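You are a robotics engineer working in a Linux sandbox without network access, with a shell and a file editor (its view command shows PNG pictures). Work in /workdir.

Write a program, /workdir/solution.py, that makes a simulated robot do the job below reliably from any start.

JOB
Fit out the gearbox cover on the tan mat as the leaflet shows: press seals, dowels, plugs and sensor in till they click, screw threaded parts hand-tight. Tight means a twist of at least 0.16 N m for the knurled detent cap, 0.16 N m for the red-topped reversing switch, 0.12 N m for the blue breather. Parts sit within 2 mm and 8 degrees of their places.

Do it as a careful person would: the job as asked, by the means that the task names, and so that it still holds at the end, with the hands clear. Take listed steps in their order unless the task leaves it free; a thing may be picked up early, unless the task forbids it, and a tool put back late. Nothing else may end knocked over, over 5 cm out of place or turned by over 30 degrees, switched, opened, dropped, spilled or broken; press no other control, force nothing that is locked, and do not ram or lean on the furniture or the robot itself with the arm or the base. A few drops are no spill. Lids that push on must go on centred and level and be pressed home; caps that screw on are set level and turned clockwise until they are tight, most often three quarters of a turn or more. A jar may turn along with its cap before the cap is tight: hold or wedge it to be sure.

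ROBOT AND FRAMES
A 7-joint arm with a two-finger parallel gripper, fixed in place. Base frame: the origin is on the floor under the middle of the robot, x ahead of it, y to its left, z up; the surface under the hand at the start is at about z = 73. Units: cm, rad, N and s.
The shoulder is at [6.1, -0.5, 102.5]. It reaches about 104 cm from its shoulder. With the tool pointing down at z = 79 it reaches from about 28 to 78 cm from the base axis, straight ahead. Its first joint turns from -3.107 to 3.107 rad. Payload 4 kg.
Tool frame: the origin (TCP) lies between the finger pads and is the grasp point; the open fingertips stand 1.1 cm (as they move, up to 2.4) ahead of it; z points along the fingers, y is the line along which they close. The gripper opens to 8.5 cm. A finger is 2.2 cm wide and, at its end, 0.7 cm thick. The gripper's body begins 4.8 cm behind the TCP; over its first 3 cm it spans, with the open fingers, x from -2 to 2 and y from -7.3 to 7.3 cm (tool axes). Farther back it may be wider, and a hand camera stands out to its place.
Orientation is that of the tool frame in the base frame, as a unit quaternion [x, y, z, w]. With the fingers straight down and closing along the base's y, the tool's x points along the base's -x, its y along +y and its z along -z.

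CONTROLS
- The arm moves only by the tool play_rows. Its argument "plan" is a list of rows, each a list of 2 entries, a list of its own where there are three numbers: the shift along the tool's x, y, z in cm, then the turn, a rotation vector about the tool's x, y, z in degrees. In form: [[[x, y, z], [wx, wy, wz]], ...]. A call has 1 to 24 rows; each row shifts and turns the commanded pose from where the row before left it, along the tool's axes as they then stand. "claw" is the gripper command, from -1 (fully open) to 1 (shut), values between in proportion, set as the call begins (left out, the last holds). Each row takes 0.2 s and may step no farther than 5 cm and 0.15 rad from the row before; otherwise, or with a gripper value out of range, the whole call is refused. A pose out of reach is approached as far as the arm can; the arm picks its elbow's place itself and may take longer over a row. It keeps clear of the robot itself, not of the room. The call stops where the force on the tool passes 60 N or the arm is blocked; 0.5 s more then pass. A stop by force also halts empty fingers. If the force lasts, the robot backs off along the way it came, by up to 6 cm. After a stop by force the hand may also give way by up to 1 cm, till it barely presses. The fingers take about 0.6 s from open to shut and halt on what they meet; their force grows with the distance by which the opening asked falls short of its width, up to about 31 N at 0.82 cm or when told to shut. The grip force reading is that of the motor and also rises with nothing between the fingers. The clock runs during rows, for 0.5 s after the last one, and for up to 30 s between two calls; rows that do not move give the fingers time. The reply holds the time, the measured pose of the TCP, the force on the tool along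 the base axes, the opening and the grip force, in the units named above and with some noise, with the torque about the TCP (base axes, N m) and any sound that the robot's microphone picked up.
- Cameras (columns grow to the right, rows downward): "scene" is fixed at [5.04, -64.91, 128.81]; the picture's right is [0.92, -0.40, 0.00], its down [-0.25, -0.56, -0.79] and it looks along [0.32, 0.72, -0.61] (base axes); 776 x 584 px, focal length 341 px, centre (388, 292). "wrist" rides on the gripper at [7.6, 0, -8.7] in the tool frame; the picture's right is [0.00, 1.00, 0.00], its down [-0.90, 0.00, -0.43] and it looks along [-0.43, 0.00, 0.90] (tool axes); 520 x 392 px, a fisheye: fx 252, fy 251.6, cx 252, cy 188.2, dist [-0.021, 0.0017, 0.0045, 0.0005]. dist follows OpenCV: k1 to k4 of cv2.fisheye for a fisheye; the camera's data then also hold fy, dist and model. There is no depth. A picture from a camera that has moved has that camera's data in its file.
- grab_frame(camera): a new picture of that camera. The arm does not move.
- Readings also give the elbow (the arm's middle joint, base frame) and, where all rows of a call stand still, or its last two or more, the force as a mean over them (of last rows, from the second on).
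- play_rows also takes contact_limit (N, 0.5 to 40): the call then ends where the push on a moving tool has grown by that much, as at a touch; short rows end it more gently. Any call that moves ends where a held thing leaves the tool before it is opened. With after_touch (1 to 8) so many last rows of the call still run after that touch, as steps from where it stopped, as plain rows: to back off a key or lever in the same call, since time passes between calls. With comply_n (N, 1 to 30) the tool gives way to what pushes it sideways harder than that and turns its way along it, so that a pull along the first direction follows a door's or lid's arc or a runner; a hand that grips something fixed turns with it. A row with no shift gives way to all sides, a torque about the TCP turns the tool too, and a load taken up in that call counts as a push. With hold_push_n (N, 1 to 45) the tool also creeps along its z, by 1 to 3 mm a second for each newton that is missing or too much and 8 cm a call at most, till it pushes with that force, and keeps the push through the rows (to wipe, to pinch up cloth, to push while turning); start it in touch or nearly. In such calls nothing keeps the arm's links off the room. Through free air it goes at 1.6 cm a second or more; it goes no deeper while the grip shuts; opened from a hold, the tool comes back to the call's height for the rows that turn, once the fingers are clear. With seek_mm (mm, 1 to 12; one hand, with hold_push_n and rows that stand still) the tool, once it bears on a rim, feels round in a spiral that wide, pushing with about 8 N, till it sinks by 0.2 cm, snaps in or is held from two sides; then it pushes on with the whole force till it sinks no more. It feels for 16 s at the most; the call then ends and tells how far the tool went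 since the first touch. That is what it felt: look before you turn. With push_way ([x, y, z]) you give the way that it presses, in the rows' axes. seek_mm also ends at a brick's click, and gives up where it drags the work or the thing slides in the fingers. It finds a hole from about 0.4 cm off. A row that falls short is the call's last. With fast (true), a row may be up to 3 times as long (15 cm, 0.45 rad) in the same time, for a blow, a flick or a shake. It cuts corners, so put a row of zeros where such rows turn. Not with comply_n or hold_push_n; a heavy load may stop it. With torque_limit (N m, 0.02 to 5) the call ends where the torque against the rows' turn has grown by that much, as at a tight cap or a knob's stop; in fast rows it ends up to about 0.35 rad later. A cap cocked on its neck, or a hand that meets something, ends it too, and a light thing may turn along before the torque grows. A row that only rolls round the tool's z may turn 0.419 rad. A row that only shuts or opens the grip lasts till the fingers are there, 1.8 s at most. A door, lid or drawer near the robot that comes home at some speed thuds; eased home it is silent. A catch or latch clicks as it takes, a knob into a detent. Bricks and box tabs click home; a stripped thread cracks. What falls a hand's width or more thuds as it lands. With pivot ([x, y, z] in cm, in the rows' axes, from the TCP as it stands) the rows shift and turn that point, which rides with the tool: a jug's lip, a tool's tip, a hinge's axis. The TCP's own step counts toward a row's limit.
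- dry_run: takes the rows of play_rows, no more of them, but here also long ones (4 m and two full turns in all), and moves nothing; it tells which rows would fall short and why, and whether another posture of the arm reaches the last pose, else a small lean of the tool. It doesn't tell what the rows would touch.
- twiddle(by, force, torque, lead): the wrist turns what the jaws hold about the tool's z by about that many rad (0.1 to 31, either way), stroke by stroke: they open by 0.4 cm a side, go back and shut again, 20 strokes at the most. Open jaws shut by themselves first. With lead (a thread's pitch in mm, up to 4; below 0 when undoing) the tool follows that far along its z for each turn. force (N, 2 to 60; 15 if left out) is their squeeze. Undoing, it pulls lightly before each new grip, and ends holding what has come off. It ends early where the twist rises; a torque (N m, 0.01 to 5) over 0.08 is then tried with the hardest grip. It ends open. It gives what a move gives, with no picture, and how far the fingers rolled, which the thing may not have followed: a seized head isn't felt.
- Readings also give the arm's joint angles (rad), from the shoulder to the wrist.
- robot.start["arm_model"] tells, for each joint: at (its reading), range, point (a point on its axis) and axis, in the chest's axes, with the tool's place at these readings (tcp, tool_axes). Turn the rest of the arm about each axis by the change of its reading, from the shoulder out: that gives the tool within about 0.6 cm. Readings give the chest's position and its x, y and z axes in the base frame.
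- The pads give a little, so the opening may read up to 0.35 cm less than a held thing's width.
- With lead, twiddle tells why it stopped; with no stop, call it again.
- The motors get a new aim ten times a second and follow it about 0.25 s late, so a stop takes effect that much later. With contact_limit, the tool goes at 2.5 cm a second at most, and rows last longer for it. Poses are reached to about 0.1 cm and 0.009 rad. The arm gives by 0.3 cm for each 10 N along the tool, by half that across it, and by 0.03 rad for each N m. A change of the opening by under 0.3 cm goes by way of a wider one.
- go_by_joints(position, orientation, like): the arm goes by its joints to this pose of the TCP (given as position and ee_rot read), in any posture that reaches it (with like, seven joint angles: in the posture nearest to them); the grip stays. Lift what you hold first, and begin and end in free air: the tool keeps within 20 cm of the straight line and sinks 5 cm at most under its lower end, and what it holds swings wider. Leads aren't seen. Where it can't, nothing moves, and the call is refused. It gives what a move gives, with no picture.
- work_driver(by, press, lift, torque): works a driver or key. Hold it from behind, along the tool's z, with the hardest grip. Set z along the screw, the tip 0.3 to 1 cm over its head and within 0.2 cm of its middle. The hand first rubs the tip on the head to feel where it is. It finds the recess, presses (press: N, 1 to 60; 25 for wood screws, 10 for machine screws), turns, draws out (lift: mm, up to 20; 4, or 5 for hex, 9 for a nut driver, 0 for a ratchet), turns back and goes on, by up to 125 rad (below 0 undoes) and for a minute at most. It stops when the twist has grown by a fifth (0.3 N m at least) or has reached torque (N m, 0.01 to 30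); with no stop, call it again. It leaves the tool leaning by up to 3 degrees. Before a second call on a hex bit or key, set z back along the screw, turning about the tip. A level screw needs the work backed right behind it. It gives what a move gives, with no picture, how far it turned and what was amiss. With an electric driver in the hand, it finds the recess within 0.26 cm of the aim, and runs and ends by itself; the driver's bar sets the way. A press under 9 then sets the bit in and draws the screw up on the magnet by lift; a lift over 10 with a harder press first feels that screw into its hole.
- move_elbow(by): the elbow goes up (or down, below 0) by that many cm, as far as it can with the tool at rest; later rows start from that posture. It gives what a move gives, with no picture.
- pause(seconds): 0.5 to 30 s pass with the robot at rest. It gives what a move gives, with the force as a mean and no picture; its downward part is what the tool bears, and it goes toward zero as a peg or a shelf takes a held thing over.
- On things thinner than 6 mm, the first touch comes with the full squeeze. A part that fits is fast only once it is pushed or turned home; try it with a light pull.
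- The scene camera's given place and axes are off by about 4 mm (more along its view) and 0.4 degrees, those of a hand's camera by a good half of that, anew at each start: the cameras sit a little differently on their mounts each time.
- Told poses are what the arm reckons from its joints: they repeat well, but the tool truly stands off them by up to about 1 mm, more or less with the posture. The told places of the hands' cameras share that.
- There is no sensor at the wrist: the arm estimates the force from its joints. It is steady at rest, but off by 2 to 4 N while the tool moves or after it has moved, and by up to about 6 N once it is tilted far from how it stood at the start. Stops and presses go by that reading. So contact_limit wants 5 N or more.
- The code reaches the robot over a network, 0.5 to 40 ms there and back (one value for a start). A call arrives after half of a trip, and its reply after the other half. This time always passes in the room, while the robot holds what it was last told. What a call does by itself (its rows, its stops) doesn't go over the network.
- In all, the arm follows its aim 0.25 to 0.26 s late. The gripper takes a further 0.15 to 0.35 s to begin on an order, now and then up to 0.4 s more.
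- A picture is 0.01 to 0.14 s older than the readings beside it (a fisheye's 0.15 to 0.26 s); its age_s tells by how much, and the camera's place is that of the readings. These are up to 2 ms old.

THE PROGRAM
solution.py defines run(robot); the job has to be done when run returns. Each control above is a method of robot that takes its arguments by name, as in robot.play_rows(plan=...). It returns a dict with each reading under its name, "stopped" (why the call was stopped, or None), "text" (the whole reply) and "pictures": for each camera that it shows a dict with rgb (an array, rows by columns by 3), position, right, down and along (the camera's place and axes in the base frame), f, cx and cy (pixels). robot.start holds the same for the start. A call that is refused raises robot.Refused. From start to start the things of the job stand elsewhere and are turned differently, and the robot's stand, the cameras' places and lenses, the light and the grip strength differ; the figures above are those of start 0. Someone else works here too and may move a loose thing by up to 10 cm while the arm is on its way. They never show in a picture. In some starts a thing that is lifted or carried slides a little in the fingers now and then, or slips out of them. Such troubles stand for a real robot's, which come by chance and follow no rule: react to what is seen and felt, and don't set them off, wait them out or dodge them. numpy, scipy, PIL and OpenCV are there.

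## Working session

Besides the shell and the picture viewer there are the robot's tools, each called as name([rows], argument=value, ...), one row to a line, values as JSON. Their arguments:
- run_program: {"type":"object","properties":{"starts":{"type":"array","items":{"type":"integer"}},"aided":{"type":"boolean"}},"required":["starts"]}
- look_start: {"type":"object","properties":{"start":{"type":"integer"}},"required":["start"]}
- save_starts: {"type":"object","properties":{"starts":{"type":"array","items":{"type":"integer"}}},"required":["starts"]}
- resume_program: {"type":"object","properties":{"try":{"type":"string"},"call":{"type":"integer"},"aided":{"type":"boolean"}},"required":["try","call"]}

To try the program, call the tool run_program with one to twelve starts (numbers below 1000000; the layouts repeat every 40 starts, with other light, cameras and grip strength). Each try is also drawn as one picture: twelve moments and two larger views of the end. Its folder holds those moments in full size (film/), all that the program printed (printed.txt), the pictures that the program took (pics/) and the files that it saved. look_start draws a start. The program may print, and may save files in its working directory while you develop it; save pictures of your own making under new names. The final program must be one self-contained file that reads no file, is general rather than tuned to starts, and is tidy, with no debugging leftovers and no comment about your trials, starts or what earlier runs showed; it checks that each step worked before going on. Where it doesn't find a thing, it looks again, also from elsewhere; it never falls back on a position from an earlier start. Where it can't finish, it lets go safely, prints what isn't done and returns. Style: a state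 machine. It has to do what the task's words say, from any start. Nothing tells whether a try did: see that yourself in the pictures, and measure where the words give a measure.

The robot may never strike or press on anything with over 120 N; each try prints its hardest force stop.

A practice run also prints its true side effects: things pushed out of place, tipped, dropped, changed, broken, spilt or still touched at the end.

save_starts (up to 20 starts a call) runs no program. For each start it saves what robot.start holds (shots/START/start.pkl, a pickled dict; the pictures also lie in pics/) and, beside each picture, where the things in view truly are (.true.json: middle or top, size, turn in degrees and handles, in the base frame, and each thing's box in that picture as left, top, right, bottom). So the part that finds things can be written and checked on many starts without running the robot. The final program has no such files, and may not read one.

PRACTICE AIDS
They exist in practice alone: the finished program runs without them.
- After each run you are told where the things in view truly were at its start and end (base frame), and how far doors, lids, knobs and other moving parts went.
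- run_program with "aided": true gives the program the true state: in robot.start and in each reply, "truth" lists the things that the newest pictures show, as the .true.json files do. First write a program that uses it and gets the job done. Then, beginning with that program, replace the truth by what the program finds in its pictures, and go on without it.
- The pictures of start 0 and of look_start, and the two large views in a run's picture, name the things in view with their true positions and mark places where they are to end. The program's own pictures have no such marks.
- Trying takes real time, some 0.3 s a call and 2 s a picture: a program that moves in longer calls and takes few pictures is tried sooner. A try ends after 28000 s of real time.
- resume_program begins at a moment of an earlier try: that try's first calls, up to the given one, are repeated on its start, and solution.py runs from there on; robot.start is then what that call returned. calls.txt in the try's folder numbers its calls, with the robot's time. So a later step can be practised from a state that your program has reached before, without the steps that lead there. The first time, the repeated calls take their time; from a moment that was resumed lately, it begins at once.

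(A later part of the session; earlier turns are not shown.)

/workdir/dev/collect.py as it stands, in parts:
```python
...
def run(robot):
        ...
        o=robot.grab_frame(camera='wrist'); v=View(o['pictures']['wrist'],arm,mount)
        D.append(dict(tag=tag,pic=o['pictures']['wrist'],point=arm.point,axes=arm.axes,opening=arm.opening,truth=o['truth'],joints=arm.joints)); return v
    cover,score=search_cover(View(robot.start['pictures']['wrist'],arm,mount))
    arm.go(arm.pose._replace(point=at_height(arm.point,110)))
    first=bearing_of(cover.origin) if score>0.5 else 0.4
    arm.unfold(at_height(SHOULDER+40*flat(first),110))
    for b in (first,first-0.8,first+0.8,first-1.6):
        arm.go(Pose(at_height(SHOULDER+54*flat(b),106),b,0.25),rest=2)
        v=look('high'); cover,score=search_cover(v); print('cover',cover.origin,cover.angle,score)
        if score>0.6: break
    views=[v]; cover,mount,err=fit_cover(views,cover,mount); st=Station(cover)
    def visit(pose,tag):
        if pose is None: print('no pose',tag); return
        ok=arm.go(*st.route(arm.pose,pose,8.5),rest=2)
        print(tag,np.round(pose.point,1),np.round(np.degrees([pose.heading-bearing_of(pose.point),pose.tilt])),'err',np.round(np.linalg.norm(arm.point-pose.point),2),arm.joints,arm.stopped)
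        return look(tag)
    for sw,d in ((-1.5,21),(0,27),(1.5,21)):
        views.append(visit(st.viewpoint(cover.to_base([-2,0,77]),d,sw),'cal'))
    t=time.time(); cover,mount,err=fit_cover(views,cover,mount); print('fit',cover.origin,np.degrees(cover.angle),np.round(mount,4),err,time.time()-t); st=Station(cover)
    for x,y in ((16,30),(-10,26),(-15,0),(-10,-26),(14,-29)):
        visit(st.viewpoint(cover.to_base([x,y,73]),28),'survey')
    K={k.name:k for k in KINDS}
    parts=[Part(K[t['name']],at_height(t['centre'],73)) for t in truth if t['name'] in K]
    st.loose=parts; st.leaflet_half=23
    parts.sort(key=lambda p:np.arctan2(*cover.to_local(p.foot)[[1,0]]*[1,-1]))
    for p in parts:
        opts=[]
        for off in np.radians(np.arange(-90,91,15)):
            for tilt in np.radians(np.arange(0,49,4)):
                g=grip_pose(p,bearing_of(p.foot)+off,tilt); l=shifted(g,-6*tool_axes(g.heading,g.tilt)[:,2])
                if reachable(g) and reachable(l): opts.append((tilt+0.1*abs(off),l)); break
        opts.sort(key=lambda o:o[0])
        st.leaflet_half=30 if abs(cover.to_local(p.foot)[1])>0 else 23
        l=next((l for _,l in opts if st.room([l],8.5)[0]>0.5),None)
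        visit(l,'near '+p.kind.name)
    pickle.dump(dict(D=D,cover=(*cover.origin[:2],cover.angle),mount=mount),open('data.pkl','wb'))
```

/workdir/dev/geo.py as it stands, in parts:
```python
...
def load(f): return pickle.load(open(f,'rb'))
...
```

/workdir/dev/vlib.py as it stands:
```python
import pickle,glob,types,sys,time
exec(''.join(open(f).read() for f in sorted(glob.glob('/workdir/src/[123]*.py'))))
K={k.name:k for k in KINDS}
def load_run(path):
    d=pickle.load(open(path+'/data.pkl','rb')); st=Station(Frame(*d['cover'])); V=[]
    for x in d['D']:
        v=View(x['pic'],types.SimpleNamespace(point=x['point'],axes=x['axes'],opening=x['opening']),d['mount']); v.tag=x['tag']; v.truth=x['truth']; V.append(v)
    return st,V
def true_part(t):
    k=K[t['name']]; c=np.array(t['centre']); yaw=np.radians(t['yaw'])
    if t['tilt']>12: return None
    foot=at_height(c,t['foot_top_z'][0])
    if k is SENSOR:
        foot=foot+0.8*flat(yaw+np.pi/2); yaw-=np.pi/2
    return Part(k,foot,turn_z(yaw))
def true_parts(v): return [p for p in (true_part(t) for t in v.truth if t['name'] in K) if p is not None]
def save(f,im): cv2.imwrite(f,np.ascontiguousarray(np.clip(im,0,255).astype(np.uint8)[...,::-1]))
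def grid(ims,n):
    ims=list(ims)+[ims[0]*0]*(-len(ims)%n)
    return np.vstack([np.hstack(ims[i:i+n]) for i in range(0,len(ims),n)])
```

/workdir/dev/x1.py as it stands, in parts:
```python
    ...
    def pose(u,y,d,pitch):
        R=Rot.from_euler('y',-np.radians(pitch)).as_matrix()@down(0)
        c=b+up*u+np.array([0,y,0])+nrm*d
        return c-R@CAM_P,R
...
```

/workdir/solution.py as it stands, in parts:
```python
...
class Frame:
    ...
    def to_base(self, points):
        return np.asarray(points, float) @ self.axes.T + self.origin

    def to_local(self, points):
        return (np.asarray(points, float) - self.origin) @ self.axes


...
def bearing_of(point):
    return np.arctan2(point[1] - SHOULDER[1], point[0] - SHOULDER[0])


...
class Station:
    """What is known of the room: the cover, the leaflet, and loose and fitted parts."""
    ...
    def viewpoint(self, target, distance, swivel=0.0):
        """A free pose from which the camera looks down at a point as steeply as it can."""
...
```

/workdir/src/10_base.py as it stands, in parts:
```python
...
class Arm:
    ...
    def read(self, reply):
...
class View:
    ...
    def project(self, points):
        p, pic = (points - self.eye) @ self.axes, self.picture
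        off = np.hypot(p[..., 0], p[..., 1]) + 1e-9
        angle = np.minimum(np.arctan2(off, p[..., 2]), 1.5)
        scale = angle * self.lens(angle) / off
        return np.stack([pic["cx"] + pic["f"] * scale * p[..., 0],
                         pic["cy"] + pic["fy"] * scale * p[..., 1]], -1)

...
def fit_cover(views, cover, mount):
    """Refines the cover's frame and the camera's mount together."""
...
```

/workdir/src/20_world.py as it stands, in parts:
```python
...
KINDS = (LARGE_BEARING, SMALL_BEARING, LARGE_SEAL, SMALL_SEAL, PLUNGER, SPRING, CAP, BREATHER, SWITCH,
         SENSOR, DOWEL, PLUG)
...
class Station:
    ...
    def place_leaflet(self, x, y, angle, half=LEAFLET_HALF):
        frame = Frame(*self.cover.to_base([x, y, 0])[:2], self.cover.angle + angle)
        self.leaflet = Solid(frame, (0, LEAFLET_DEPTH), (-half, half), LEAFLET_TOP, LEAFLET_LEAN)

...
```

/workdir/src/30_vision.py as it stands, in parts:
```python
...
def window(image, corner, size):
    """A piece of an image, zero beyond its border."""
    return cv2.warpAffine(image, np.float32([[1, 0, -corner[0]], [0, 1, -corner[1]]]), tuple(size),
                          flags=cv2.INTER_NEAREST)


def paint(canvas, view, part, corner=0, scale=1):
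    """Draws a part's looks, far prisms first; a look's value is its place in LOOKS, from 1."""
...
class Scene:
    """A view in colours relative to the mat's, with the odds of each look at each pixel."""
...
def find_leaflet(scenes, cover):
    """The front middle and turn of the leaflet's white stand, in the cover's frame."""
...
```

View /tmp/a.png

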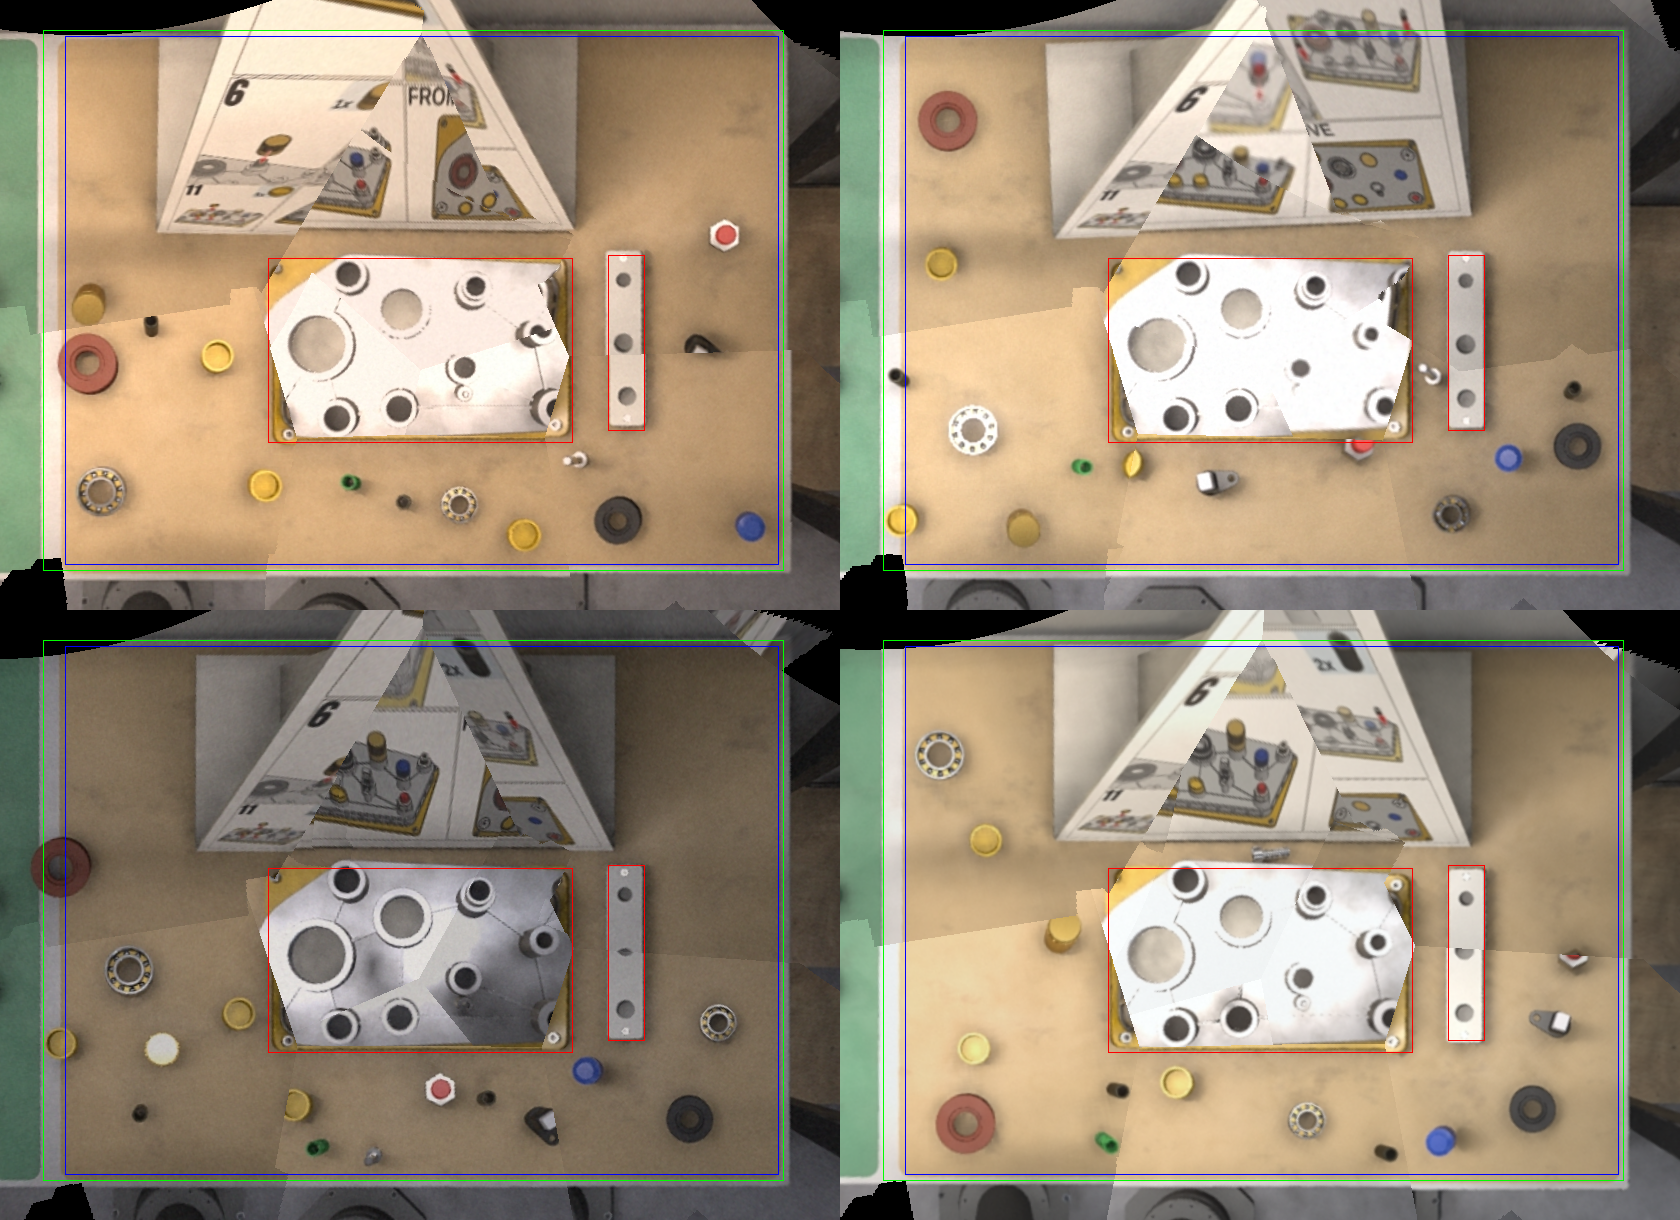

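```bash
cd /workdir && sed -i 's/^MAT = .*/MAT = ((-21.5, 31.5), (-36.0, 35.9))/; s/^BENCH = .*/BENCH = ((-22.4, 32.4), (-36.9, 38.1))/' src/20_world.py && cat > /tmp/a.py <<'E'
exec(open('dev/vlib.py').read())
np.set_printoptions(precision=4,suppress=True,linewidth=150)
for s in (6,13,17,4):
    st,V=load_run(f'runs/008_start{s}'); d=pickle.load(open(f'runs/008_start{s}/data.pkl','rb'))
    for name,vs in (('cal',V[:4]),('cal+survey',V[:9]),('all',V),('near',V[9:])):
        t=time.time(); c,m,e=fit_cover(vs,st.cover,d['mount']); print(s,name,c.origin[:2],np.degrees(c.angle).round(2),m,round(e,3),round(time.time()-t,1))
E
python3 /tmp/a.py
```

```text
6 cal [65.1698 22.7353] 44.19 [-0.0417 -0.1678 -0.3506 -0.0048 -0.0041  0.0151] 0.15 0.3
6 cal+survey [65.1461 22.7587] 45.0 [-0.0151 -0.2    -0.3727 -0.0064 -0.0019  0.0007] 0.159 0.7
6 all [65.1479 22.7558] 44.97 [-0.0197 -0.2011 -0.372  -0.0064 -0.0019  0.0011] 0.196 1.1
6 near [65.2536 22.7518] 44.91 [ 0.009  -0.2751 -0.4342 -0.006  -0.0019  0.0019] 0.261 0.5
13 cal [68.6343 26.2319] 44.73 [-0.2035  0.0615 -0.3858 -0.0025  0.0002 -0.0004] 0.121 0.3
13 cal+survey [68.6268 26.2361] 45.04 [-0.2118  0.0851 -0.397  -0.0019  0.002  -0.0055] 0.135 0.6
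13 all [68.6454 26.2249] 45.03 [-0.1742  0.1522 -0.3725  0.0006  0.001  -0.0055] 0.192 1.0
13 near [68.7732 26.1654] 44.93 [-0.0748  0.0735 -0.4136  0.0005  0.0004 -0.0042] 0.23 0.5
17 cal [58.0306 29.8959] 44.88 [-0.0087  0.2213  0.0667  0.0016  0.0054  0.0081] 0.147 0.3
17 cal+survey [58.0237 29.9003] 44.96 [0.0317 0.2125 0.0623 0.0014 0.004  0.0066] 0.169 0.5
17 all [58.0295 29.9003] 44.99 [0.0353 0.2497 0.0703 0.0028 0.0038 0.0063] 0.186 0.9
17 near [58.0332 29.9344] 45.02 [0.01   0.2399 0.0584 0.0031 0.0038 0.0058] 0.213 0.5
4 cal [58.2436 22.7145] 45.62 [ 0.066  -0.0756  0.0684 -0.0027  0.0024 -0.0096] 0.128 0.3
4 cal+survey [58.2575 22.7011] 44.96 [ 0.059  -0.0366  0.0643 -0.001   0.0002  0.0017] 0.145 0.8
4 all [58.2593 22.7028] 44.97 [ 0.0723 -0.024   0.0647 -0.0005 -0.0003  0.0015] 0.172 1.0
4 near [58.2637 22.7345] 44.98 [ 0.0495 -0.0584  0.0534 -0.0019 -0.0003  0.0009] 0.208 0.4
```

```bash
cd /workdir && python3 - <<'E'
s=open('dev/collect.py').read()
s=s.replace("""        print(tag,np.round(pose.point,1),np.round(np.degrees([pose.heading-bearing_of(pose.point),pose.tilt])),'err',np.round(np.linalg.norm(arm.point-pose.point),2),arm.joints,arm.stopped)
""","""        if np.linalg.norm(arm.point-pose.point)>0.3 or arm.stopped: print(tag,np.round(pose.point,1),np.round(np.degrees([pose.heading-bearing_of(pose.point),pose.tilt])),'err',np.round(np.linalg.norm(arm.point-pose.point),2),arm.joints,arm.stopped)
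""")
s=s.replace("""        visit(st.viewpoint(cover.to_base([x,y,73]),28),'survey')
""","""        views.append(visit(st.viewpoint(cover.to_base([x,y,73]),28),'survey'))
    cover,mount,err=fit_cover(views,cover,mount); st=Station(cover)
    lf=find_leaflet([Scene(v,st) for v in views],cover); print('fit',cover.origin.round(2),round(np.degrees(cover.angle),2),round(err,2),'leaflet',np.round(lf,2)); st.place_leaflet(*lf)
""")
s=s.replace("; print('fit',cover.origin,np.degrees(cover.angle),np.round(mount,4),err,time.time()-t)","")
s=s.replace("; st.leaflet_half=23","").replace("        st.leaflet_half=30 if abs(cover.to_local(p.foot)[1])>0 else 23\n","")
s=s.replace("mount=mount),open","mount=mount,leaflet=lf),open")
s=s.replace("print('cover',cover.origin,cover.angle,score)","print('cover',round(score,2))")
open('dev/collect.py','w').write(s)
E
cat src/[123]*.py dev/collect.py > solution.py && python3 -c "import solution"
```

```text
(no output)
```

run_program(starts=[12,1,19,22,28,9,8,0,2,15,7,16], aided=true)

```text
start 12: the program ran to its end; ended at 65 s after 50 calls; force stops 0; side effects: none; picture: runs/009_start12/film.png
truly, at the start (base frame, cm): large ball bearing middle [51.7, 42.1, 73.8], turned 6.0 degrees; small ball bearing middle [46.8, -1.9, 73.7], turned -121.0 degrees; detent plunger middle [54.3, -15.8, 74.9], turned -16.0 degrees; green detent spring middle [51.0, 16.1, 74.3], turned 45.0 degrees; large oil seal middle [50.8, 32.3, 73.6], turned -180.0 degrees; small oil seal middle [80.4, -17.2, 73.6], turned 83.0 degrees; hollow dowel middle [48.6, 3.3, 74.1], turned -172.0 degrees; hollow dowel middle [68.5, 27.9, 74.1], turned 110.0 degrees; yellow port plug middle [76.5, 42.5, 73.8], turned 2.0 degrees; yellow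 port plug middle [49.0, 10.7, 73.8], turned 166.0 degrees; yellow port plug middle [43.9, -8.0, 73.8], turned 38.0 degrees; knurled detent cap middle [65.5, 34.0, 74.3], turned -142.0 degrees; black speed sensor middle [70.9, -21.6, 75.2], turned -56.0 degrees; red-topped reversing switch middle [65.4, -18.6, 74.6], turned -85.0 degrees; blue breather middle [49.2, -9.7, 74.7], turned 99.0 degrees; bronze planet bush middle [47.0, 55.0, 74.2], turned 125.0 degrees
truly, at the end (base frame, cm): large ball bearing middle [51.7, 42.1, 73.8], turned 6.0 degrees; small ball bearing middle [46.8, -1.9, 73.7], turned -121.0 degrees; detent plunger middle [54.3, -15.8, 74.9], turned -16.0 degrees; green detent spring middle [51.0, 16.1, 74.3], turned 45.0 degrees; large oil seal middle [50.8, 32.3, 73.6], turned -180.0 degrees; small oil seal middle [80.4, -17.2, 73.6], turned 83.0 degrees; hollow dowel middle [48.6, 3.3, 74.1], turned -172.0 degrees; hollow dowel middle [68.5, 27.9, 74.1], turned 110.0 degrees; yellow port plug middle [76.5, 42.5, 73.8], turned 2.0 degrees; yellow port plug middle [49.0, 10.7, 73.8], turned 166.0 degrees; yellow port plug middle [43.9, -8.0, 73.8], turned 38.0 degrees; knurled detent cap middle [65.5, 34.0, 74.3], turned -142.0 degrees; black speed sensor middle [70.9, -21.6, 75.2], turned -56.0 degrees; red-topped reversing switch middle [65.4, -18.6, 74.6], turned -85.0 degrees; blue breather middle [49.2, -9.7, 74.7], turned 99.0 degrees; sun shaft bearing middle [68.5, 53.5, 73.6], turned -173.0 degrees
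cover 0.96
fit [62.16 10.1   0.  ] 0.06 0.16 leaflet [11.89  0.12  0.  ]

start 1: the program ran to its end; ended at 64 s after 50 calls; force stops 0; side effects: none; picture: runs/009_start1/film.png
truly, at the start (base frame, cm): large ball bearing middle [60.0, 34.1, 73.8], turned 115.0 degrees; small ball bearing middle [58.9, -17.2, 73.7], turned -168.0 degrees; detent plunger middle [37.4, -7.4, 74.9], turned -143.0 degrees; green detent spring middle [36.7, -23.5, 74.3], turned 92.0 degrees; large oil seal middle [46.1, 35.7, 73.6], turned 37.0 degrees; small oil seal middle [38.0, -15.7, 73.6], turned -19.0 degrees; hollow dowel middle [57.8, 28.1, 74.1], turned 60.0 degrees; hollow dowel middle [50.3, -16.0, 74.1], turned -162.0 degrees; yellow port plug middle [37.9, 28.6, 73.8], turned -10.0 degrees; yellow port plug middle [51.0, 23.0, 73.8], turned 96.0 degrees; yellow port plug middle [37.4, 17.2, 73.8], turned -101.0 degrees; knurled detent cap middle [32.9, 4.4, 74.3], turned 95.0 degrees; black speed sensor middle [65.7, -28.4, 75.2], turned 103.0 degrees; red-topped reversing switch middle [44.5, -31.9, 74.6], turned 86.0 degrees; blue breather middle [38.7, 0.9, 74.7], turned -151.0 degrees; gearbox cover leaflet middle [73.6, 0.0, 86.3], turned -90.0 degrees
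truly, at the end (base frame, cm): large ball bearing middle [60.0, 34.1, 73.8], turned 115.0 degrees; small ball bearing middle [58.9, -17.2, 73.7], turned -168.0 degrees; detent plunger middle [37.4, -7.4, 74.9], turned -143.0 degrees; green detent spring middle [36.7, -23.5, 74.3], turned 92.0 degrees; large oil seal middle [46.1, 35.7, 73.6], turned 37.0 degrees; small oil seal middle [38.0, -15.7, 73.6], turned -19.0 degrees; hollow dowel middle [57.8, 28.1, 74.1], turned 60.0 degrees; hollow dowel middle [50.3, -16.0, 74.1], turned -162.0 degrees; yellow port plug middle [37.9, 28.6, 73.8], turned -10.0 degrees; yellow port plug middle [51.0, 23.0, 73.8], turned 96.0 degrees; yellow port plug middle [37.4, 17.2, 73.8], turned -101.0 degrees; knurled detent cap middle [32.9, 4.4, 74.3], turned 95.0 degrees; black speed sensor middle [65.7, -28.4, 75.2], turned 103.0 degrees; red-topped reversing switch middle [44.5, -31.9, 74.6], turned 86.0 degrees; blue breather middle [38.7, 0.9, 74.7], turned -151.0 degrees; sun shaft bearing middle [58.5, 43.5, 73.6], turned -173.0 degrees
cover 1.0
fit [ 5.218e+01 -3.000e-02  0.000e+00] -0.02 0.14 leaflet [11.89 -0.12  0.  ]

start 19: the program ran to its end; ended at 62 s after 50 calls; force stops 0; side effects: none; picture: runs/009_start19/film.png
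truly, at the start (base frame, cm): large ball bearing middle [56.9, 55.3, 73.8], turned -80.0 degrees; small ball bearing middle [96.7, 9.6, 73.7], turned -5.0 degrees; detent plunger middle [50.2, 20.7, 74.9], turned -143.0 degrees; green detent spring middle [56.0, 41.6, 74.3], turned -122.0 degrees; large oil seal middle [39.1, 37.2, 73.6], turned 118.0 degrees; small oil seal middle [72.9, -7.3, 73.6], turned 120.0 degrees; hollow dowel middle [48.0, 13.1, 74.1], turned 114.0 degrees; hollow dowel middle [80.8, 1.8, 74.1], turned 39.0 degrees; yellow port plug middle [46.7, 23.6, 73.8], turned -128.0 degrees; yellow port plug middle [53.8, 46.3, 73.8], turned -47.0 degrees; yellow port plug middle [59.1, 3.7, 73.8], turned 4.0 degrees; knurled detent cap middle [48.5, 35.1, 74.3], turned -23.0 degrees; black speed sensor middle [62.7, 10.1, 75.2], turned -31.0 degrees; red-topped reversing switch middle [65.0, -2.5, 74.6], turned -175.0 degrees; blue breather middle [75.2, 8.4, 74.1], turned -104.0 degrees; bronze planet bush middle [22.6, 43.8, 74.2], turned 170.0 degrees
truly, at the end (base frame, cm): large ball bearing middle [56.9, 55.3, 73.8], turned -80.0 degrees; small ball bearing middle [96.7, 9.6, 73.7], turned -5.0 degrees; detent plunger middle [50.2, 20.7, 74.9], turned -143.0 degrees; green detent spring middle [56.0, 41.6, 74.3], turned -122.0 degrees; large oil seal middle [39.1, 37.2, 73.6], turned 118.0 degrees; small oil seal middle [72.9, -7.3, 73.6], turned 120.0 degrees; hollow dowel middle [48.0, 13.1, 74.1], turned 114.0 degrees; hollow dowel middle [80.8, 1.8, 74.1], turned 39.0 degrees; yellow port plug middle [46.7, 23.6, 73.8], turned -128.0 degrees; yellow port plug middle [53.8, 46.3, 73.8], turned -47.0 degrees; yellow port plug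 middle [59.1, 3.7, 73.8], turned 4.0 degrees; knurled detent cap middle [48.5, 35.1, 74.3], turned -23.0 degrees; black speed sensor middle [62.7, 10.1, 75.2], turned -31.0 degrees; red-topped reversing switch middle [65.0, -2.5, 74.6], turned -175.0 degrees; blue breather middle [75.2, 8.4, 74.1], turned -104.0 degrees; sun shaft bearing middle [38.9, 58.0, 73.6], turned -128.0 degrees
cover 1.0
fit [65.25 22.67  0.  ] 44.87 0.21 leaflet [12.14 -0.87 -0.03]

start 22: the program ran to its end; ended at 66 s after 50 calls; force stops 0; side effects: none; picture: runs/009_start22/film.png
truly, at the start (base frame, cm): large ball bearing middle [36.4, 26.1, 73.8], turned -121.0 degrees; small ball bearing middle [70.0, -5.1, 73.7], turned -125.0 degrees; detent plunger middle [46.6, 17.2, 74.9], turned -61.0 degrees; green detent spring middle [42.3, 15.4, 74.3], turned -98.0 degrees; large oil seal middle [28.0, 38.3, 73.6], turned -7.0 degrees; small oil seal middle [61.2, -1.7, 73.6], turned -100.0 degrees; hollow dowel middle [50.9, 42.5, 74.1], turned -123.0 degrees; hollow dowel middle [69.4, 11.2, 74.1], turned -156.0 degrees; yellow port plug middle [46.8, 7.5, 73.8], turned -32.0 degrees; yellow port plug middle [27.8, 27.3, 73.8], turned 112.0 degrees; yellow port plug middle [42.0, 47.7, 73.8], turned -167.0 degrees; knurled detent cap middle [38.8, 42.7, 74.3], turned 122.0 degrees; black speed sensor middle [91.7, 13.3, 75.2], turned 83.0 degrees; red-topped reversing switch middle [65.5, -9.8, 74.6], turned 77.0 degrees; blue breather middle [53.3, 6.5, 74.7], turned 88.0 degrees
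truly, at the end (base frame, cm): large ball bearing middle [36.4, 26.1, 73.8], turned -121.0 degrees; small ball bearing middle [70.0, -5.1, 73.7], turned -125.0 degrees; detent plunger middle [46.6, 17.2, 74.9], turned -61.0 degrees; green detent spring middle [42.3, 15.4, 74.3], turned -98.0 degrees; large oil seal middle [28.0, 38.3, 73.6], turned -7.0 degrees; small oil seal middle [61.2, -1.7, 73.6], turned -100.0 degrees; hollow dowel middle [50.9, 42.5, 74.1], turned -123.0 degrees; hollow dowel middle [69.4, 11.2, 74.1], turned -156.0 degrees; yellow port plug middle [46.8, 7.5, 73.8], turned -32.0 degrees; yellow port plug middle [27.8, 27.3, 73.8], turned 112.0 degrees; yellow port plug middle [42.0, 47.7, 73.8], turned -167.0 degrees; knurled detent cap middle [38.8, 42.7, 74.3], turned 122.0 degrees; black speed sensor middle [91.7, 13.3, 75.2], turned 83.0 degrees; red-topped reversing switch middle [65.5, -9.8, 74.6], turned 77.0 degrees; blue breather middle [53.3, 6.5, 74.7], turned 88.0 degrees; gearbox cover leaflet middle [74.5, 38.6, 86.3], turned -45.0 degrees
cover 1.0
fit [58.02 22.8   0.  ] 44.97 0.15 leaflet [13.11 -0.37  0.  ]

start 28: the program ran to its end; ended at 63 s after 48 calls; force stops 0; side effects: none; picture: runs/009_start28/film.png
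truly, at the start (base frame, cm): large ball bearing middle [36.5, 58.5, 73.8], turned 159.0 degrees; small ball bearing middle [49.2, 19.9, 73.7], turned 178.0 degrees; green detent spring middle [47.0, 46.9, 74.3], turned -159.0 degrees; large oil seal middle [33.0, 33.4, 73.6], turned 48.0 degrees; small oil seal middle [69.6, 0.5, 73.6], turned -171.0 degrees; hollow dowel middle [34.4, 44.2, 74.1], turned -146.0 degrees; hollow dowel middle [45.1, 15.8, 74.1], turned 95.0 degrees; yellow port plug middle [46.5, 56.4, 73.8], turned 63.0 degrees; yellow port plug middle [33.5, 50.6, 73.8], turned -105.0 degrees; yellow port plug middle [43.7, 51.2, 73.8], turned 71.0 degrees; knurled detent cap middle [40.9, 43.4, 74.3], turned -75.0 degrees; black speed sensor middle [59.0, 3.7, 75.2], turned -74.0 degrees; red-topped reversing switch middle [54.6, 11.1, 74.6], turned 31.0 degrees; blue breather middle [71.0, 18.3, 74.1], turned -108.0 degrees; gearbox cover leaflet middle [75.7, 43.6, 86.3], turned -46.0 degrees
truly, at the end (base frame, cm): large ball bearing middle [36.5, 58.5, 73.8], turned 159.0 degrees; small ball bearing middle [49.2, 19.9, 73.7], turned 178.0 degrees; green detent spring middle [47.0, 46.9, 74.3], turned -159.0 degrees; large oil seal middle [33.0, 33.4, 73.6], turned 48.0 degrees; small oil seal middle [69.6, 0.5, 73.6], turned -171.0 degrees; hollow dowel middle [34.4, 44.2, 74.1], turned -146.0 degrees; hollow dowel middle [45.1, 15.8, 74.1], turned 95.0 degrees; yellow port plug middle [46.5, 56.4, 73.8], turned 63.0 degrees; yellow port plug middle [33.5, 50.6, 73.8], turned -105.0 degrees; yellow port plug middle [43.7, 51.2, 73.8], turned 71.0 degrees; knurled detent cap middle [40.9, 43.4, 74.3], turned -75.0 degrees; black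 speed sensor middle [59.0, 3.7, 75.2], turned -74.0 degrees; red-topped reversing switch middle [54.6, 11.1, 74.6], turned 31.0 degrees; blue breather middle [71.0, 18.3, 74.1], turned -108.0 degrees; sun shaft bearing middle [31.8, 65.0, 73.6], turned -128.0 degrees; planet gear middle [25.1, 59.0, 74.2], turned 42.0 degrees
cover 1.0
fit [58.16 29.77  0.  ] 44.89 0.16 leaflet [12.62 -2.35 -0.02]

start 9: the program ran to its end; ended at 65 s after 50 calls; force stops 0; side effects: none; picture: runs/009_start9/film.png
truly, at the start (base frame, cm): large ball bearing middle [28.2, 53.4, 73.8], turned -132.0 degrees; small ball bearing middle [56.8, 11.0, 73.7], turned 13.0 degrees; detent plunger middle [68.4, 31.3, 74.9], turned -66.0 degrees; green detent spring middle [26.1, 31.7, 74.3], turned 66.0 degrees; large oil seal middle [25.6, 40.8, 73.6], turned 76.0 degrees; small oil seal middle [78.7, 20.8, 73.6], turned -161.0 degrees; hollow dowel middle [36.9, 27.8, 74.1], turned 158.0 degrees; hollow dowel middle [44.2, 25.7, 74.1], turned 37.0 degrees; yellow port plug middle [30.7, 33.5, 73.8], turned -66.0 degrees; yellow port plug middle [21.4, 47.6, 73.8], turned 115.0 degrees; yellow port plug middle [44.1, 53.3, 73.8], turned -138.0 degrees; knurled detent cap middle [41.1, 67.6, 74.3], turned 126.0 degrees; black speed sensor middle [42.6, 31.3, 75.2], turned 64.0 degrees; red-topped reversing switch middle [71.5, 17.5, 74.6], turned -132.0 degrees; blue breather middle [66.4, 22.7, 75.1], turned -86.0 degrees; bronze planet bush middle [8.5, 58.0, 74.2], turned 170.0 degrees
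truly, at the end (base frame, cm): large ball bearing middle [28.2, 53.4, 73.8], turned -132.0 degrees; small ball bearing middle [56.8, 11.0, 73.7], turned 13.0 degrees; detent plunger middle [68.4, 31.3, 74.9], turned -66.0 degrees; small oil seal middle [78.7, 20.8, 73.6], turned -161.0 degrees; hollow dowel middle [36.9, 27.8, 74.1], turned 158.0 degrees; hollow dowel middle [44.2, 25.7, 74.1], turned 37.0 degrees; yellow port plug middle [21.4, 47.6, 73.8], turned 115.0 degrees; yellow port plug middle [44.1, 53.3, 73.8], turned -138.0 degrees; knurled detent cap middle [41.1, 67.6, 74.3], turned 126.0 degrees; black speed sensor middle [42.6, 31.3, 75.2], turned 64.0 degrees; red-topped reversing switch middle [71.5, 17.5, 74.6], turned -132.0 degrees; blue breather middle [66.4, 22.7, 75.1], turned -86.0 degrees; sun shaft bearing middle [24.7, 72.1, 73.6], turned -128.0 degrees; planet gear middle [18.0, 66.1, 74.2], turned 42.0 degrees; planet gear middle [17.7, 76.4, 74.2], turned -169.0 degrees; gearbox cover leaflet middle [66.5, 52.2, 86.3], turned -44.0 degrees
cover 1.0
fit [51.1  36.96  0.  ] 45.01 0.14 leaflet [12.14 -0.12  0.02]

start 8: the program ran to its end; ended at 66 s after 50 calls; force stops 0; side effects: none; picture: runs/009_start8/film.png
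truly, at the start (base frame, cm): large ball bearing middle [60.1, -40.1, 73.8], turned -11.0 degrees; small ball bearing middle [24.9, -84.5, 73.7], turned 90.0 degrees; detent plunger middle [25.3, -46.8, 74.9], turned 149.0 degrees; green detent spring middle [9.4, -58.8, 74.3], turned -60.0 degrees; large oil seal middle [30.2, -37.0, 73.6], turned -135.0 degrees; small oil seal middle [18.9, -59.1, 73.6], turned 105.0 degrees; hollow dowel middle [30.2, -50.3, 74.1], turned 122.0 degrees; hollow dowel middle [15.0, -63.8, 74.1], turned 80.0 degrees; yellow port plug middle [45.6, -36.3, 73.8], turned -73.0 degrees; yellow port plug middle [53.3, -43.5, 73.8], turned -113.0 degrees; yellow port plug middle [38.4, -40.2, 73.8], turned 155.0 degrees; knurled detent cap middle [43.2, -27.2, 74.3], turned 60.0 degrees; black speed sensor middle [5.2, -70.8, 75.2], turned -133.0 degrees; red-topped reversing switch middle [24.9, -54.7, 74.6], turned 148.0 degrees; blue breather middle [10.6, -66.2, 74.7], turned 71.0 degrees; bronze planet bush middle [58.0, -15.5, 74.2], turned 80.0 degrees
truly, at the end (base frame, cm): large ball bearing middle [60.1, -40.1, 73.8], turned -11.0 degrees; small ball bearing middle [24.9, -84.5, 73.7], turned 90.0 degrees; detent plunger middle [25.3, -46.8, 74.9], turned 149.0 degrees; green detent spring middle [9.4, -58.8, 74.3], turned -60.0 degrees; large oil seal middle [30.2, -37.0, 73.6], turned -135.0 degrees; small oil seal middle [18.9, -59.1, 73.6], turned 105.0 degrees; hollow dowel middle [30.2, -50.3, 74.1], turned 122.0 degrees; hollow dowel middle [15.0, -63.8, 74.1], turned 80.0 degrees; yellow port plug middle [45.6, -36.3, 73.8], turned -73.0 degrees; yellow port plug middle [53.3, -43.5, 73.8], turned -113.0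 degrees; yellow port plug middle [38.4, -40.2, 73.8], turned 155.0 degrees; knurled detent cap middle [43.2, -27.2, 74.3], turned 60.0 degrees; black speed sensor middle [5.2, -70.8, 75.2], turned -133.0 degrees; red-topped reversing switch middle [24.9, -54.7, 74.6], turned 148.0 degrees; blue breather middle [10.6, -66.2, 74.7], turned 71.0 degrees; sun shaft bearing middle [72.1, -31.8, 73.6], turned 142.0 degrees
cover 1.0
fit [ 36.96 -58.05   0.  ] -44.99 0.13 leaflet [10.68  1.11  0.02]

start 0: the program ran to its end; ended at 66 s after 50 calls; force stops 0; side effects: none; picture: runs/009_start0/film.png
truly, at the start (base frame, cm): large ball bearing middle [46.5, 58.0, 73.8], turned -171.0 degrees; small ball bearing middle [64.5, -4.9, 73.7], turned 30.0 degrees; detent plunger middle [86.3, 13.6, 74.9], turned -114.0 degrees; green detent spring middle [70.8, -12.5, 74.3], turned 12.0 degrees; large oil seal middle [20.9, 37.3, 73.6], turned 114.0 degrees; small oil seal middle [79.1, 5.3, 73.6], turned 24.0 degrees; hollow dowel middle [44.3, 36.1, 74.1], turned -95.0 degrees; hollow dowel middle [32.5, 22.0, 74.1], turned 98.0 degrees; yellow port plug middle [42.1, 19.3, 73.8], turned -78.0 degrees; yellow port plug middle [31.7, 41.0, 73.8], turned -158.0 degrees; yellow port plug middle [46.9, 13.5, 73.8], turned 157.0 degrees; knurled detent cap middle [39.5, 38.7, 74.3], turned -180.0 degrees; black speed sensor middle [76.9, -6.7, 75.2], turned 143.0 degrees; red-topped reversing switch middle [75.4, 0.1, 74.6], turned 139.0 degrees; blue breather middle [88.0, 3.9, 74.7], turned 161.0 degrees; gearbox cover leaflet middle [70.0, 41.6, 86.3], turned -43.0 degrees
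truly, at the end (base frame, cm): large ball bearing middle [46.5, 58.0, 73.8], turned -171.0 degrees; small ball bearing middle [64.5, -4.9, 73.7], turned 30.0 degrees; detent plunger middle [86.3, 13.6, 74.9], turned -114.0 degrees; green detent spring middle [70.8, -12.5, 74.3], turned 12.0 degrees; large oil seal middle [20.9, 37.3, 73.6], turned 114.0 degrees; small oil seal middle [79.1, 5.3, 73.6], turned 24.0 degrees; hollow dowel middle [44.3, 36.1, 74.1], turned -95.0 degrees; hollow dowel middle [32.5, 22.0, 74.1], turned 98.0 degrees; yellow port plug middle [42.1, 19.3, 73.8], turned -78.0 degrees; yellow port plug middle [31.7, 41.0, 73.8], turned -158.0 degrees; yellow port plug middle [46.9, 13.5, 73.8], turned 157.0 degrees; knurled detent cap middle [39.5, 38.7, 74.3], turned -180.0 degrees; black speed sensor middle [76.9, -6.7, 75.2], turned 143.0 degrees; red-topped reversing switch middle [75.4, 0.1, 74.6], turned 139.0 degrees; blue breather middle [88.0, 3.9, 74.7], turned 161.0 degrees; sun shaft bearing middle [31.8, 58.0, 73.6], turned -128.0 degrees
truly, parts that move: parts scale tare button slides from 0 (shut) to 2 (open) mm: -0 at the start, -0 to -0 on the way, -0 at the end
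cover 1.0
fit [58.14 22.86  0.  ] 45.0 0.19 leaflet [12.14  4.58  0.03]

start 2: the program ran to its end; ended at 65 s after 50 calls; force stops 0; side effects: none; picture: runs/009_start2/film.png
truly, at the start (base frame, cm): large ball bearing middle [37.3, 48.1, 73.8], turned -151.0 degrees; small ball bearing middle [52.5, 4.4, 73.7], turned 62.0 degrees; detent plunger middle [81.8, 23.1, 74.9], turned -150.0 degrees; green detent spring middle [66.5, 8.7, 74.3], turned -50.0 degrees; large oil seal middle [29.0, 53.7, 73.6], turned -176.0 degrees; small oil seal middle [62.5, -4.1, 73.6], turned 154.0 degrees; hollow dowel middle [26.4, 23.7, 74.1], turned -110.0 degrees; hollow dowel middle [32.4, 30.1, 74.1], turned -129.0 degrees; yellow port plug middle [29.0, 33.5, 73.8], turned 1.0 degrees; yellow port plug middle [29.8, 43.2, 73.8], turned 123.0 degrees; yellow port plug middle [24.8, 47.3, 73.8], turned 70.0 degrees; knurled detent cap middle [34.1, 24.4, 74.3], turned -135.0 degrees; black speed sensor middle [58.3, 14.0, 75.2], turned 171.0 degrees; red-topped reversing switch middle [65.7, 3.1, 74.6], turned 69.0 degrees; blue breather middle [38.0, 16.7, 74.7], turned -76.0 degrees
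truly, at the end (base frame, cm): large ball bearing middle [37.3, 48.1, 73.8], turned -151.0 degrees; small ball bearing middle [52.5, 4.4, 73.7], turned 62.0 degrees; green detent spring middle [66.5, 8.7, 74.3], turned -50.0 degrees; large oil seal middle [29.0, 53.7, 73.6], turned -176.0 degrees; small oil seal middle [62.5, -4.1, 73.6], turned 154.0 degrees; hollow dowel middle [26.4, 23.7, 74.1], turned -110.0 degrees; hollow dowel middle [32.4, 30.1, 74.1], turned -129.0 degrees; yellow port plug middle [29.0, 33.5, 73.8], turned 1.0 degrees; yellow port plug middle [29.8, 43.2, 73.8], turned 123.0 degrees; yellow port plug middle [24.8, 47.3, 73.8], turned 70.0 degrees; knurled detent cap middle [34.1, 24.4, 74.3], turned -135.0 degrees; black speed sensor middle [58.3, 14.0, 75.2], turned 171.0 degrees; red-topped reversing switch middle [65.7, 3.1, 74.6], turned 69.0 degrees; blue breather middle [38.0, 16.7, 74.7], turned -76.0 degrees; sun shaft bearing middle [24.8, 65.0, 73.6], turned -128.0 degrees; planet gear middle [18.1, 59.0, 74.2], turned 42.0 degrees
cover 0.99
fit [51.08 29.81  0.  ] 45.05 0.2 leaflet [12.86  5.07 -0.02]

start 15: the program ran to its end; ended at 68 s after 50 calls; force stops 0; side effects: none; picture: runs/009_start15/film.png
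truly, at the start (base frame, cm): large ball bearing middle [32.3, 43.7, 73.8], turned 105.0 degrees; small ball bearing middle [53.7, 3.7, 73.7], turned 109.0 degrees; detent plunger middle [79.8, -3.9, 74.9], turned 20.0 degrees; green detent spring middle [35.7, 38.2, 74.3], turned -39.0 degrees; large oil seal middle [53.2, 56.8, 73.6], turned 126.0 degrees; small oil seal middle [81.9, 6.9, 73.6], turned 99.0 degrees; hollow dowel middle [48.0, 38.8, 74.1], turned -14.0 degrees; hollow dowel middle [59.5, -9.4, 74.1], turned -34.0 degrees; yellow port plug middle [31.0, 30.9, 73.8], turned 37.0 degrees; yellow port plug middle [34.4, 11.2, 73.8], turned -116.0 degrees; yellow port plug middle [28.4, 19.4, 73.8], turned 121.0 degrees; knurled detent cap middle [26.6, 36.6, 74.3], turned -7.0 degrees; black speed sensor middle [72.5, 2.1, 75.2], turned 53.0 degrees; red-topped reversing switch middle [63.6, -6.1, 74.6], turned -175.0 degrees; blue breather middle [41.8, 6.4, 74.7], turned -176.0 degrees; gearbox cover leaflet middle [71.7, 34.1, 86.3], turned -45.0 degrees
truly, at the end (base frame, cm): large ball bearing middle [32.3, 43.7, 73.8], turned 105.0 degrees; small ball bearing middle [53.7, 3.7, 73.7], turned 109.0 degrees; detent plunger middle [79.8, -3.9, 74.9], turned 20.0 degrees; green detent spring middle [35.7, 38.2, 74.3], turned -39.0 degrees; large oil seal middle [53.2, 56.8, 73.6], turned 126.0 degrees; small oil seal middle [81.9, 6.9, 73.6], turned 99.0 degrees; hollow dowel middle [48.0, 38.8, 74.1], turned -14.0 degrees; hollow dowel middle [59.5, -9.4, 74.1], turned -34.0 degrees; yellow port plug middle [31.0, 30.9, 73.8], turned 37.0 degrees; yellow port plug middle [34.4, 11.2, 73.8], turned -116.0 degrees; yellow port plug middle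 [28.4, 19.4, 73.8], turned 121.0 degrees; knurled detent cap middle [26.6, 36.6, 74.3], turned -7.0 degrees; black speed sensor middle [72.5, 2.1, 75.2], turned 53.0 degrees; red-topped reversing switch middle [63.6, -6.1, 74.6], turned -175.0 degrees; blue breather middle [41.8, 6.4, 74.7], turned -176.0 degrees; sun shaft bearing middle [28.3, 54.4, 73.6], turned -128.0 degrees
cover 1.0
fit [54.48 19.26  0.  ] 45.0 0.16 leaflet [13.11 -1.86  0.  ]

start 7: the program ran to its end; ended at 67 s after 50 calls; force stops 0; side effects: none; picture: runs/009_start7/film.png
truly, at the start (base frame, cm): large ball bearing middle [49.8, 46.2, 73.8], turned -124.0 degrees; small ball bearing middle [79.7, -0.6, 73.7], turned -54.0 degrees; detent plunger middle [89.8, 6.4, 74.9], turned -18.0 degrees; green detent spring middle [47.2, 6.1, 74.3], turned 52.0 degrees; large oil seal middle [40.1, 41.2, 73.6], turned 90.0 degrees; small oil seal middle [75.7, -7.2, 73.6], turned 161.0 degrees; hollow dowel middle [59.1, 7.4, 74.1], turned -107.0 degrees; hollow dowel middle [88.0, 9.9, 74.1], turned 15.0 degrees; yellow port plug middle [54.9, 51.0, 73.8], turned -74.0 degrees; yellow port plug middle [58.7, -3.2, 73.8], turned -97.0 degrees; yellow port plug middle [53.1, 8.5, 73.8], turned 54.0 degrees; knurled detent cap middle [31.0, 37.5, 74.3], turned -86.0 degrees; black speed sensor middle [69.2, -17.2, 75.2], turned 78.0 degrees; red-topped reversing switch middle [66.8, -8.0, 74.6], turned -54.0 degrees; blue breather middle [63.5, 1.3, 74.7], turned -155.0 degrees; bronze planet bush middle [19.1, 40.3, 74.2], turned 170.0 degrees
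truly, at the end (base frame, cm): large ball bearing middle [49.8, 46.2, 73.8], turned -124.0 degrees; small ball bearing middle [79.7, -0.6, 73.7], turned -54.0 degrees; detent plunger middle [89.8, 6.4, 74.9], turned -18.0 degrees; green detent spring middle [47.2, 6.1, 74.3], turned 52.0 degrees; large oil seal middle [40.1, 41.2, 73.6], turned 90.0 degrees; small oil seal middle [75.7, -7.2, 73.6], turned 161.0 degrees; hollow dowel middle [59.1, 7.4, 74.1], turned -107.0 degrees; hollow dowel middle [88.0, 9.9, 74.1], turned 15.0 degrees; yellow port plug middle [54.9, 51.0, 73.8], turned -74.0 degrees; yellow port plug middle [58.7, -3.2, 73.8], turned -97.0 degrees; yellow port plug middle [53.1, 8.5, 73.8], turned 54.0 degrees; knurled detent cap middle [31.0, 37.5, 74.3], turned -86.0 degrees; black speed sensor middle [69.2, -17.2, 75.2], turned 78.0 degrees; red-topped reversing switch middle [66.8, -8.0, 74.6], turned -54.0 degrees; blue breather middle [63.5, 1.3, 74.7], turned -155.0 degrees; sun shaft bearing middle [35.4, 54.4, 73.6], turned -128.0 degrees
cover 1.0
fit [61.61 19.29  0.  ] 44.98 0.16 leaflet [11.65  0.87 -0.05]

start 16: the program ran to its end; ended at 62 s after 50 calls; force stops 0; side effects: none; picture: runs/009_start16/film.png
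truly, at the start (base frame, cm): large ball bearing middle [34.8, 58.0, 73.8], turned -19.0 degrees; small ball bearing middle [78.7, 15.3, 73.7], turned -30.0 degrees; detent plunger middle [45.8, 12.3, 74.9], turned 105.0 degrees; green detent spring middle [44.7, 17.7, 74.3], turned 97.0 degrees; large oil seal middle [20.5, 51.4, 73.6], turned 39.0 degrees; small oil seal middle [53.6, 5.2, 73.6], turned -24.0 degrees; hollow dowel middle [31.4, 40.9, 74.1], turned 54.0 degrees; hollow dowel middle [32.7, 24.2, 74.1], turned -30.0 degrees; yellow port plug middle [39.0, 22.6, 73.8], turned -82.0 degrees; yellow port plug middle [24.0, 39.2, 73.8], turned -171.0 degrees; yellow port plug middle [35.7, 16.9, 73.8], turned 107.0 degrees; knurled detent cap middle [28.4, 33.3, 74.3], turned -136.0 degrees; black speed sensor middle [69.7, 0.1, 75.2], turned -83.0 degrees; red-topped reversing switch middle [70.3, 7.9, 74.6], turned 57.0 degrees; blue breather middle [74.6, 11.7, 74.7], turned -65.0 degrees; bronze planet bush middle [8.5, 50.9, 74.2], turned 170.0 degrees
truly, at the end (base frame, cm): large ball bearing middle [34.8, 58.0, 73.8], turned -19.0 degrees; small ball bearing middle [78.7, 15.3, 73.7], turned -30.0 degrees; detent plunger middle [45.8, 12.3, 74.9], turned 105.0 degrees; green detent spring middle [44.7, 17.7, 74.3], turned 97.0 degrees; large oil seal middle [20.5, 51.4, 73.6], turned 39.0 degrees; small oil seal middle [53.6, 5.2, 73.6], turned -24.0 degrees; hollow dowel middle [31.4, 40.9, 74.1], turned 54.0 degrees; hollow dowel middle [32.7, 24.2, 74.1], turned -30.0 degrees; yellow port plug middle [39.0, 22.6, 73.8], turned -82.0 degrees; yellow port plug middle [24.0, 39.2, 73.8], turned -171.0 degrees; yellow port plug middle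 [35.7, 16.9, 73.8], turned 107.0 degrees; knurled detent cap middle [28.4, 33.3, 74.3], turned -136.0 degrees; black speed sensor middle [69.7, 0.1, 75.2], turned -83.0 degrees; red-topped reversing switch middle [70.3, 7.9, 74.6], turned 57.0 degrees; blue breather middle [74.6, 11.7, 74.7], turned -65.0 degrees; sun shaft bearing middle [24.8, 65.0, 73.6], turned -128.0 degrees
cover 1.0
fit [51.11 29.87  0.  ] 45.02 0.16 leaflet [11.65  2.6   0.02]
```

```bash
cd /workdir && cat >> dev/vlib.py <<'E'
RUNS=sorted(glob.glob('/workdir/runs/00[89]_start*'))
def load_scenes(path):
    d=pickle.load(open(path+'/data.pkl','rb')); st,V=load_run(path)
    if 'leaflet' not in d:
        c,m,e=fit_cover(V[:9],st.cover,d['mount']); d['cover']=(*c.origin[:2],c.angle); d['mount']=m; st=Station(c)
        d['leaflet']=find_leaflet([Scene(v,st) for v in V[:9]],c); pickle.dump(d,open(path+'/data.pkl','wb')); st,V=load_run(path)
    st.place_leaflet(*d['leaflet'])
    return st,[Scene(v,st) for v in V]
def outline(im,view,part,col=(255,0,255),corner=0,scale=1):
    c=np.zeros(im.shape[:2],np.uint8); paint(c,view,part,corner,scale)
    e=(c!=cv2.erode(c,np.ones((2,2),np.uint8))); im[e]=col
def crop(view,part,n=44,scale=3,parts=None):
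    c=(view.project(part.middle)-n).round().astype(int)
    im=cv2.resize(window(view.rgb,c,(2*n,2*n)),None,fx=scale,fy=scale,interpolation=cv2.INTER_CUBIC)
    im=im*min(3,190/max(1,np.percentile(im[...,0],70)))
    for p in ([part] if parts is None else parts): outline(im,view,p,(255,0,255),c,scale)
    return im
E
cat > /tmp/a.py <<'E'
exec(open('dev/vlib.py').read())
ims=[]
for r in [RUNS[i] for i in (1,3,6,4)]:
    st,SS=load_scenes(r); print(r)
    for k in KINDS:
        S=[S for S in SS if S.view.tag=='near '+k.name]
        if not S: ims.append(np.zeros((152,152,3))); continue
        v=S[0].view; P=[p for p in true_parts(v) if p.kind is k]
        if not P: ims.append(np.zeros((152,152,3))); continue
        p=min(P,key=lambda p:np.linalg.norm(p.foot-v.tool[0]))
        ims.append(cv2.resize(crop(v,p,38 if k.width>3.3 else 26,4),(152,152),interpolation=cv2.INTER_AREA))
save('/tmp/a.png',grid(ims,12))
E
python3 /tmp/a.py
```

```text
/workdir/runs/008_start17
/workdir/runs/008_start6
/workdir/runs/009_start12
/workdir/runs/009_start0
```

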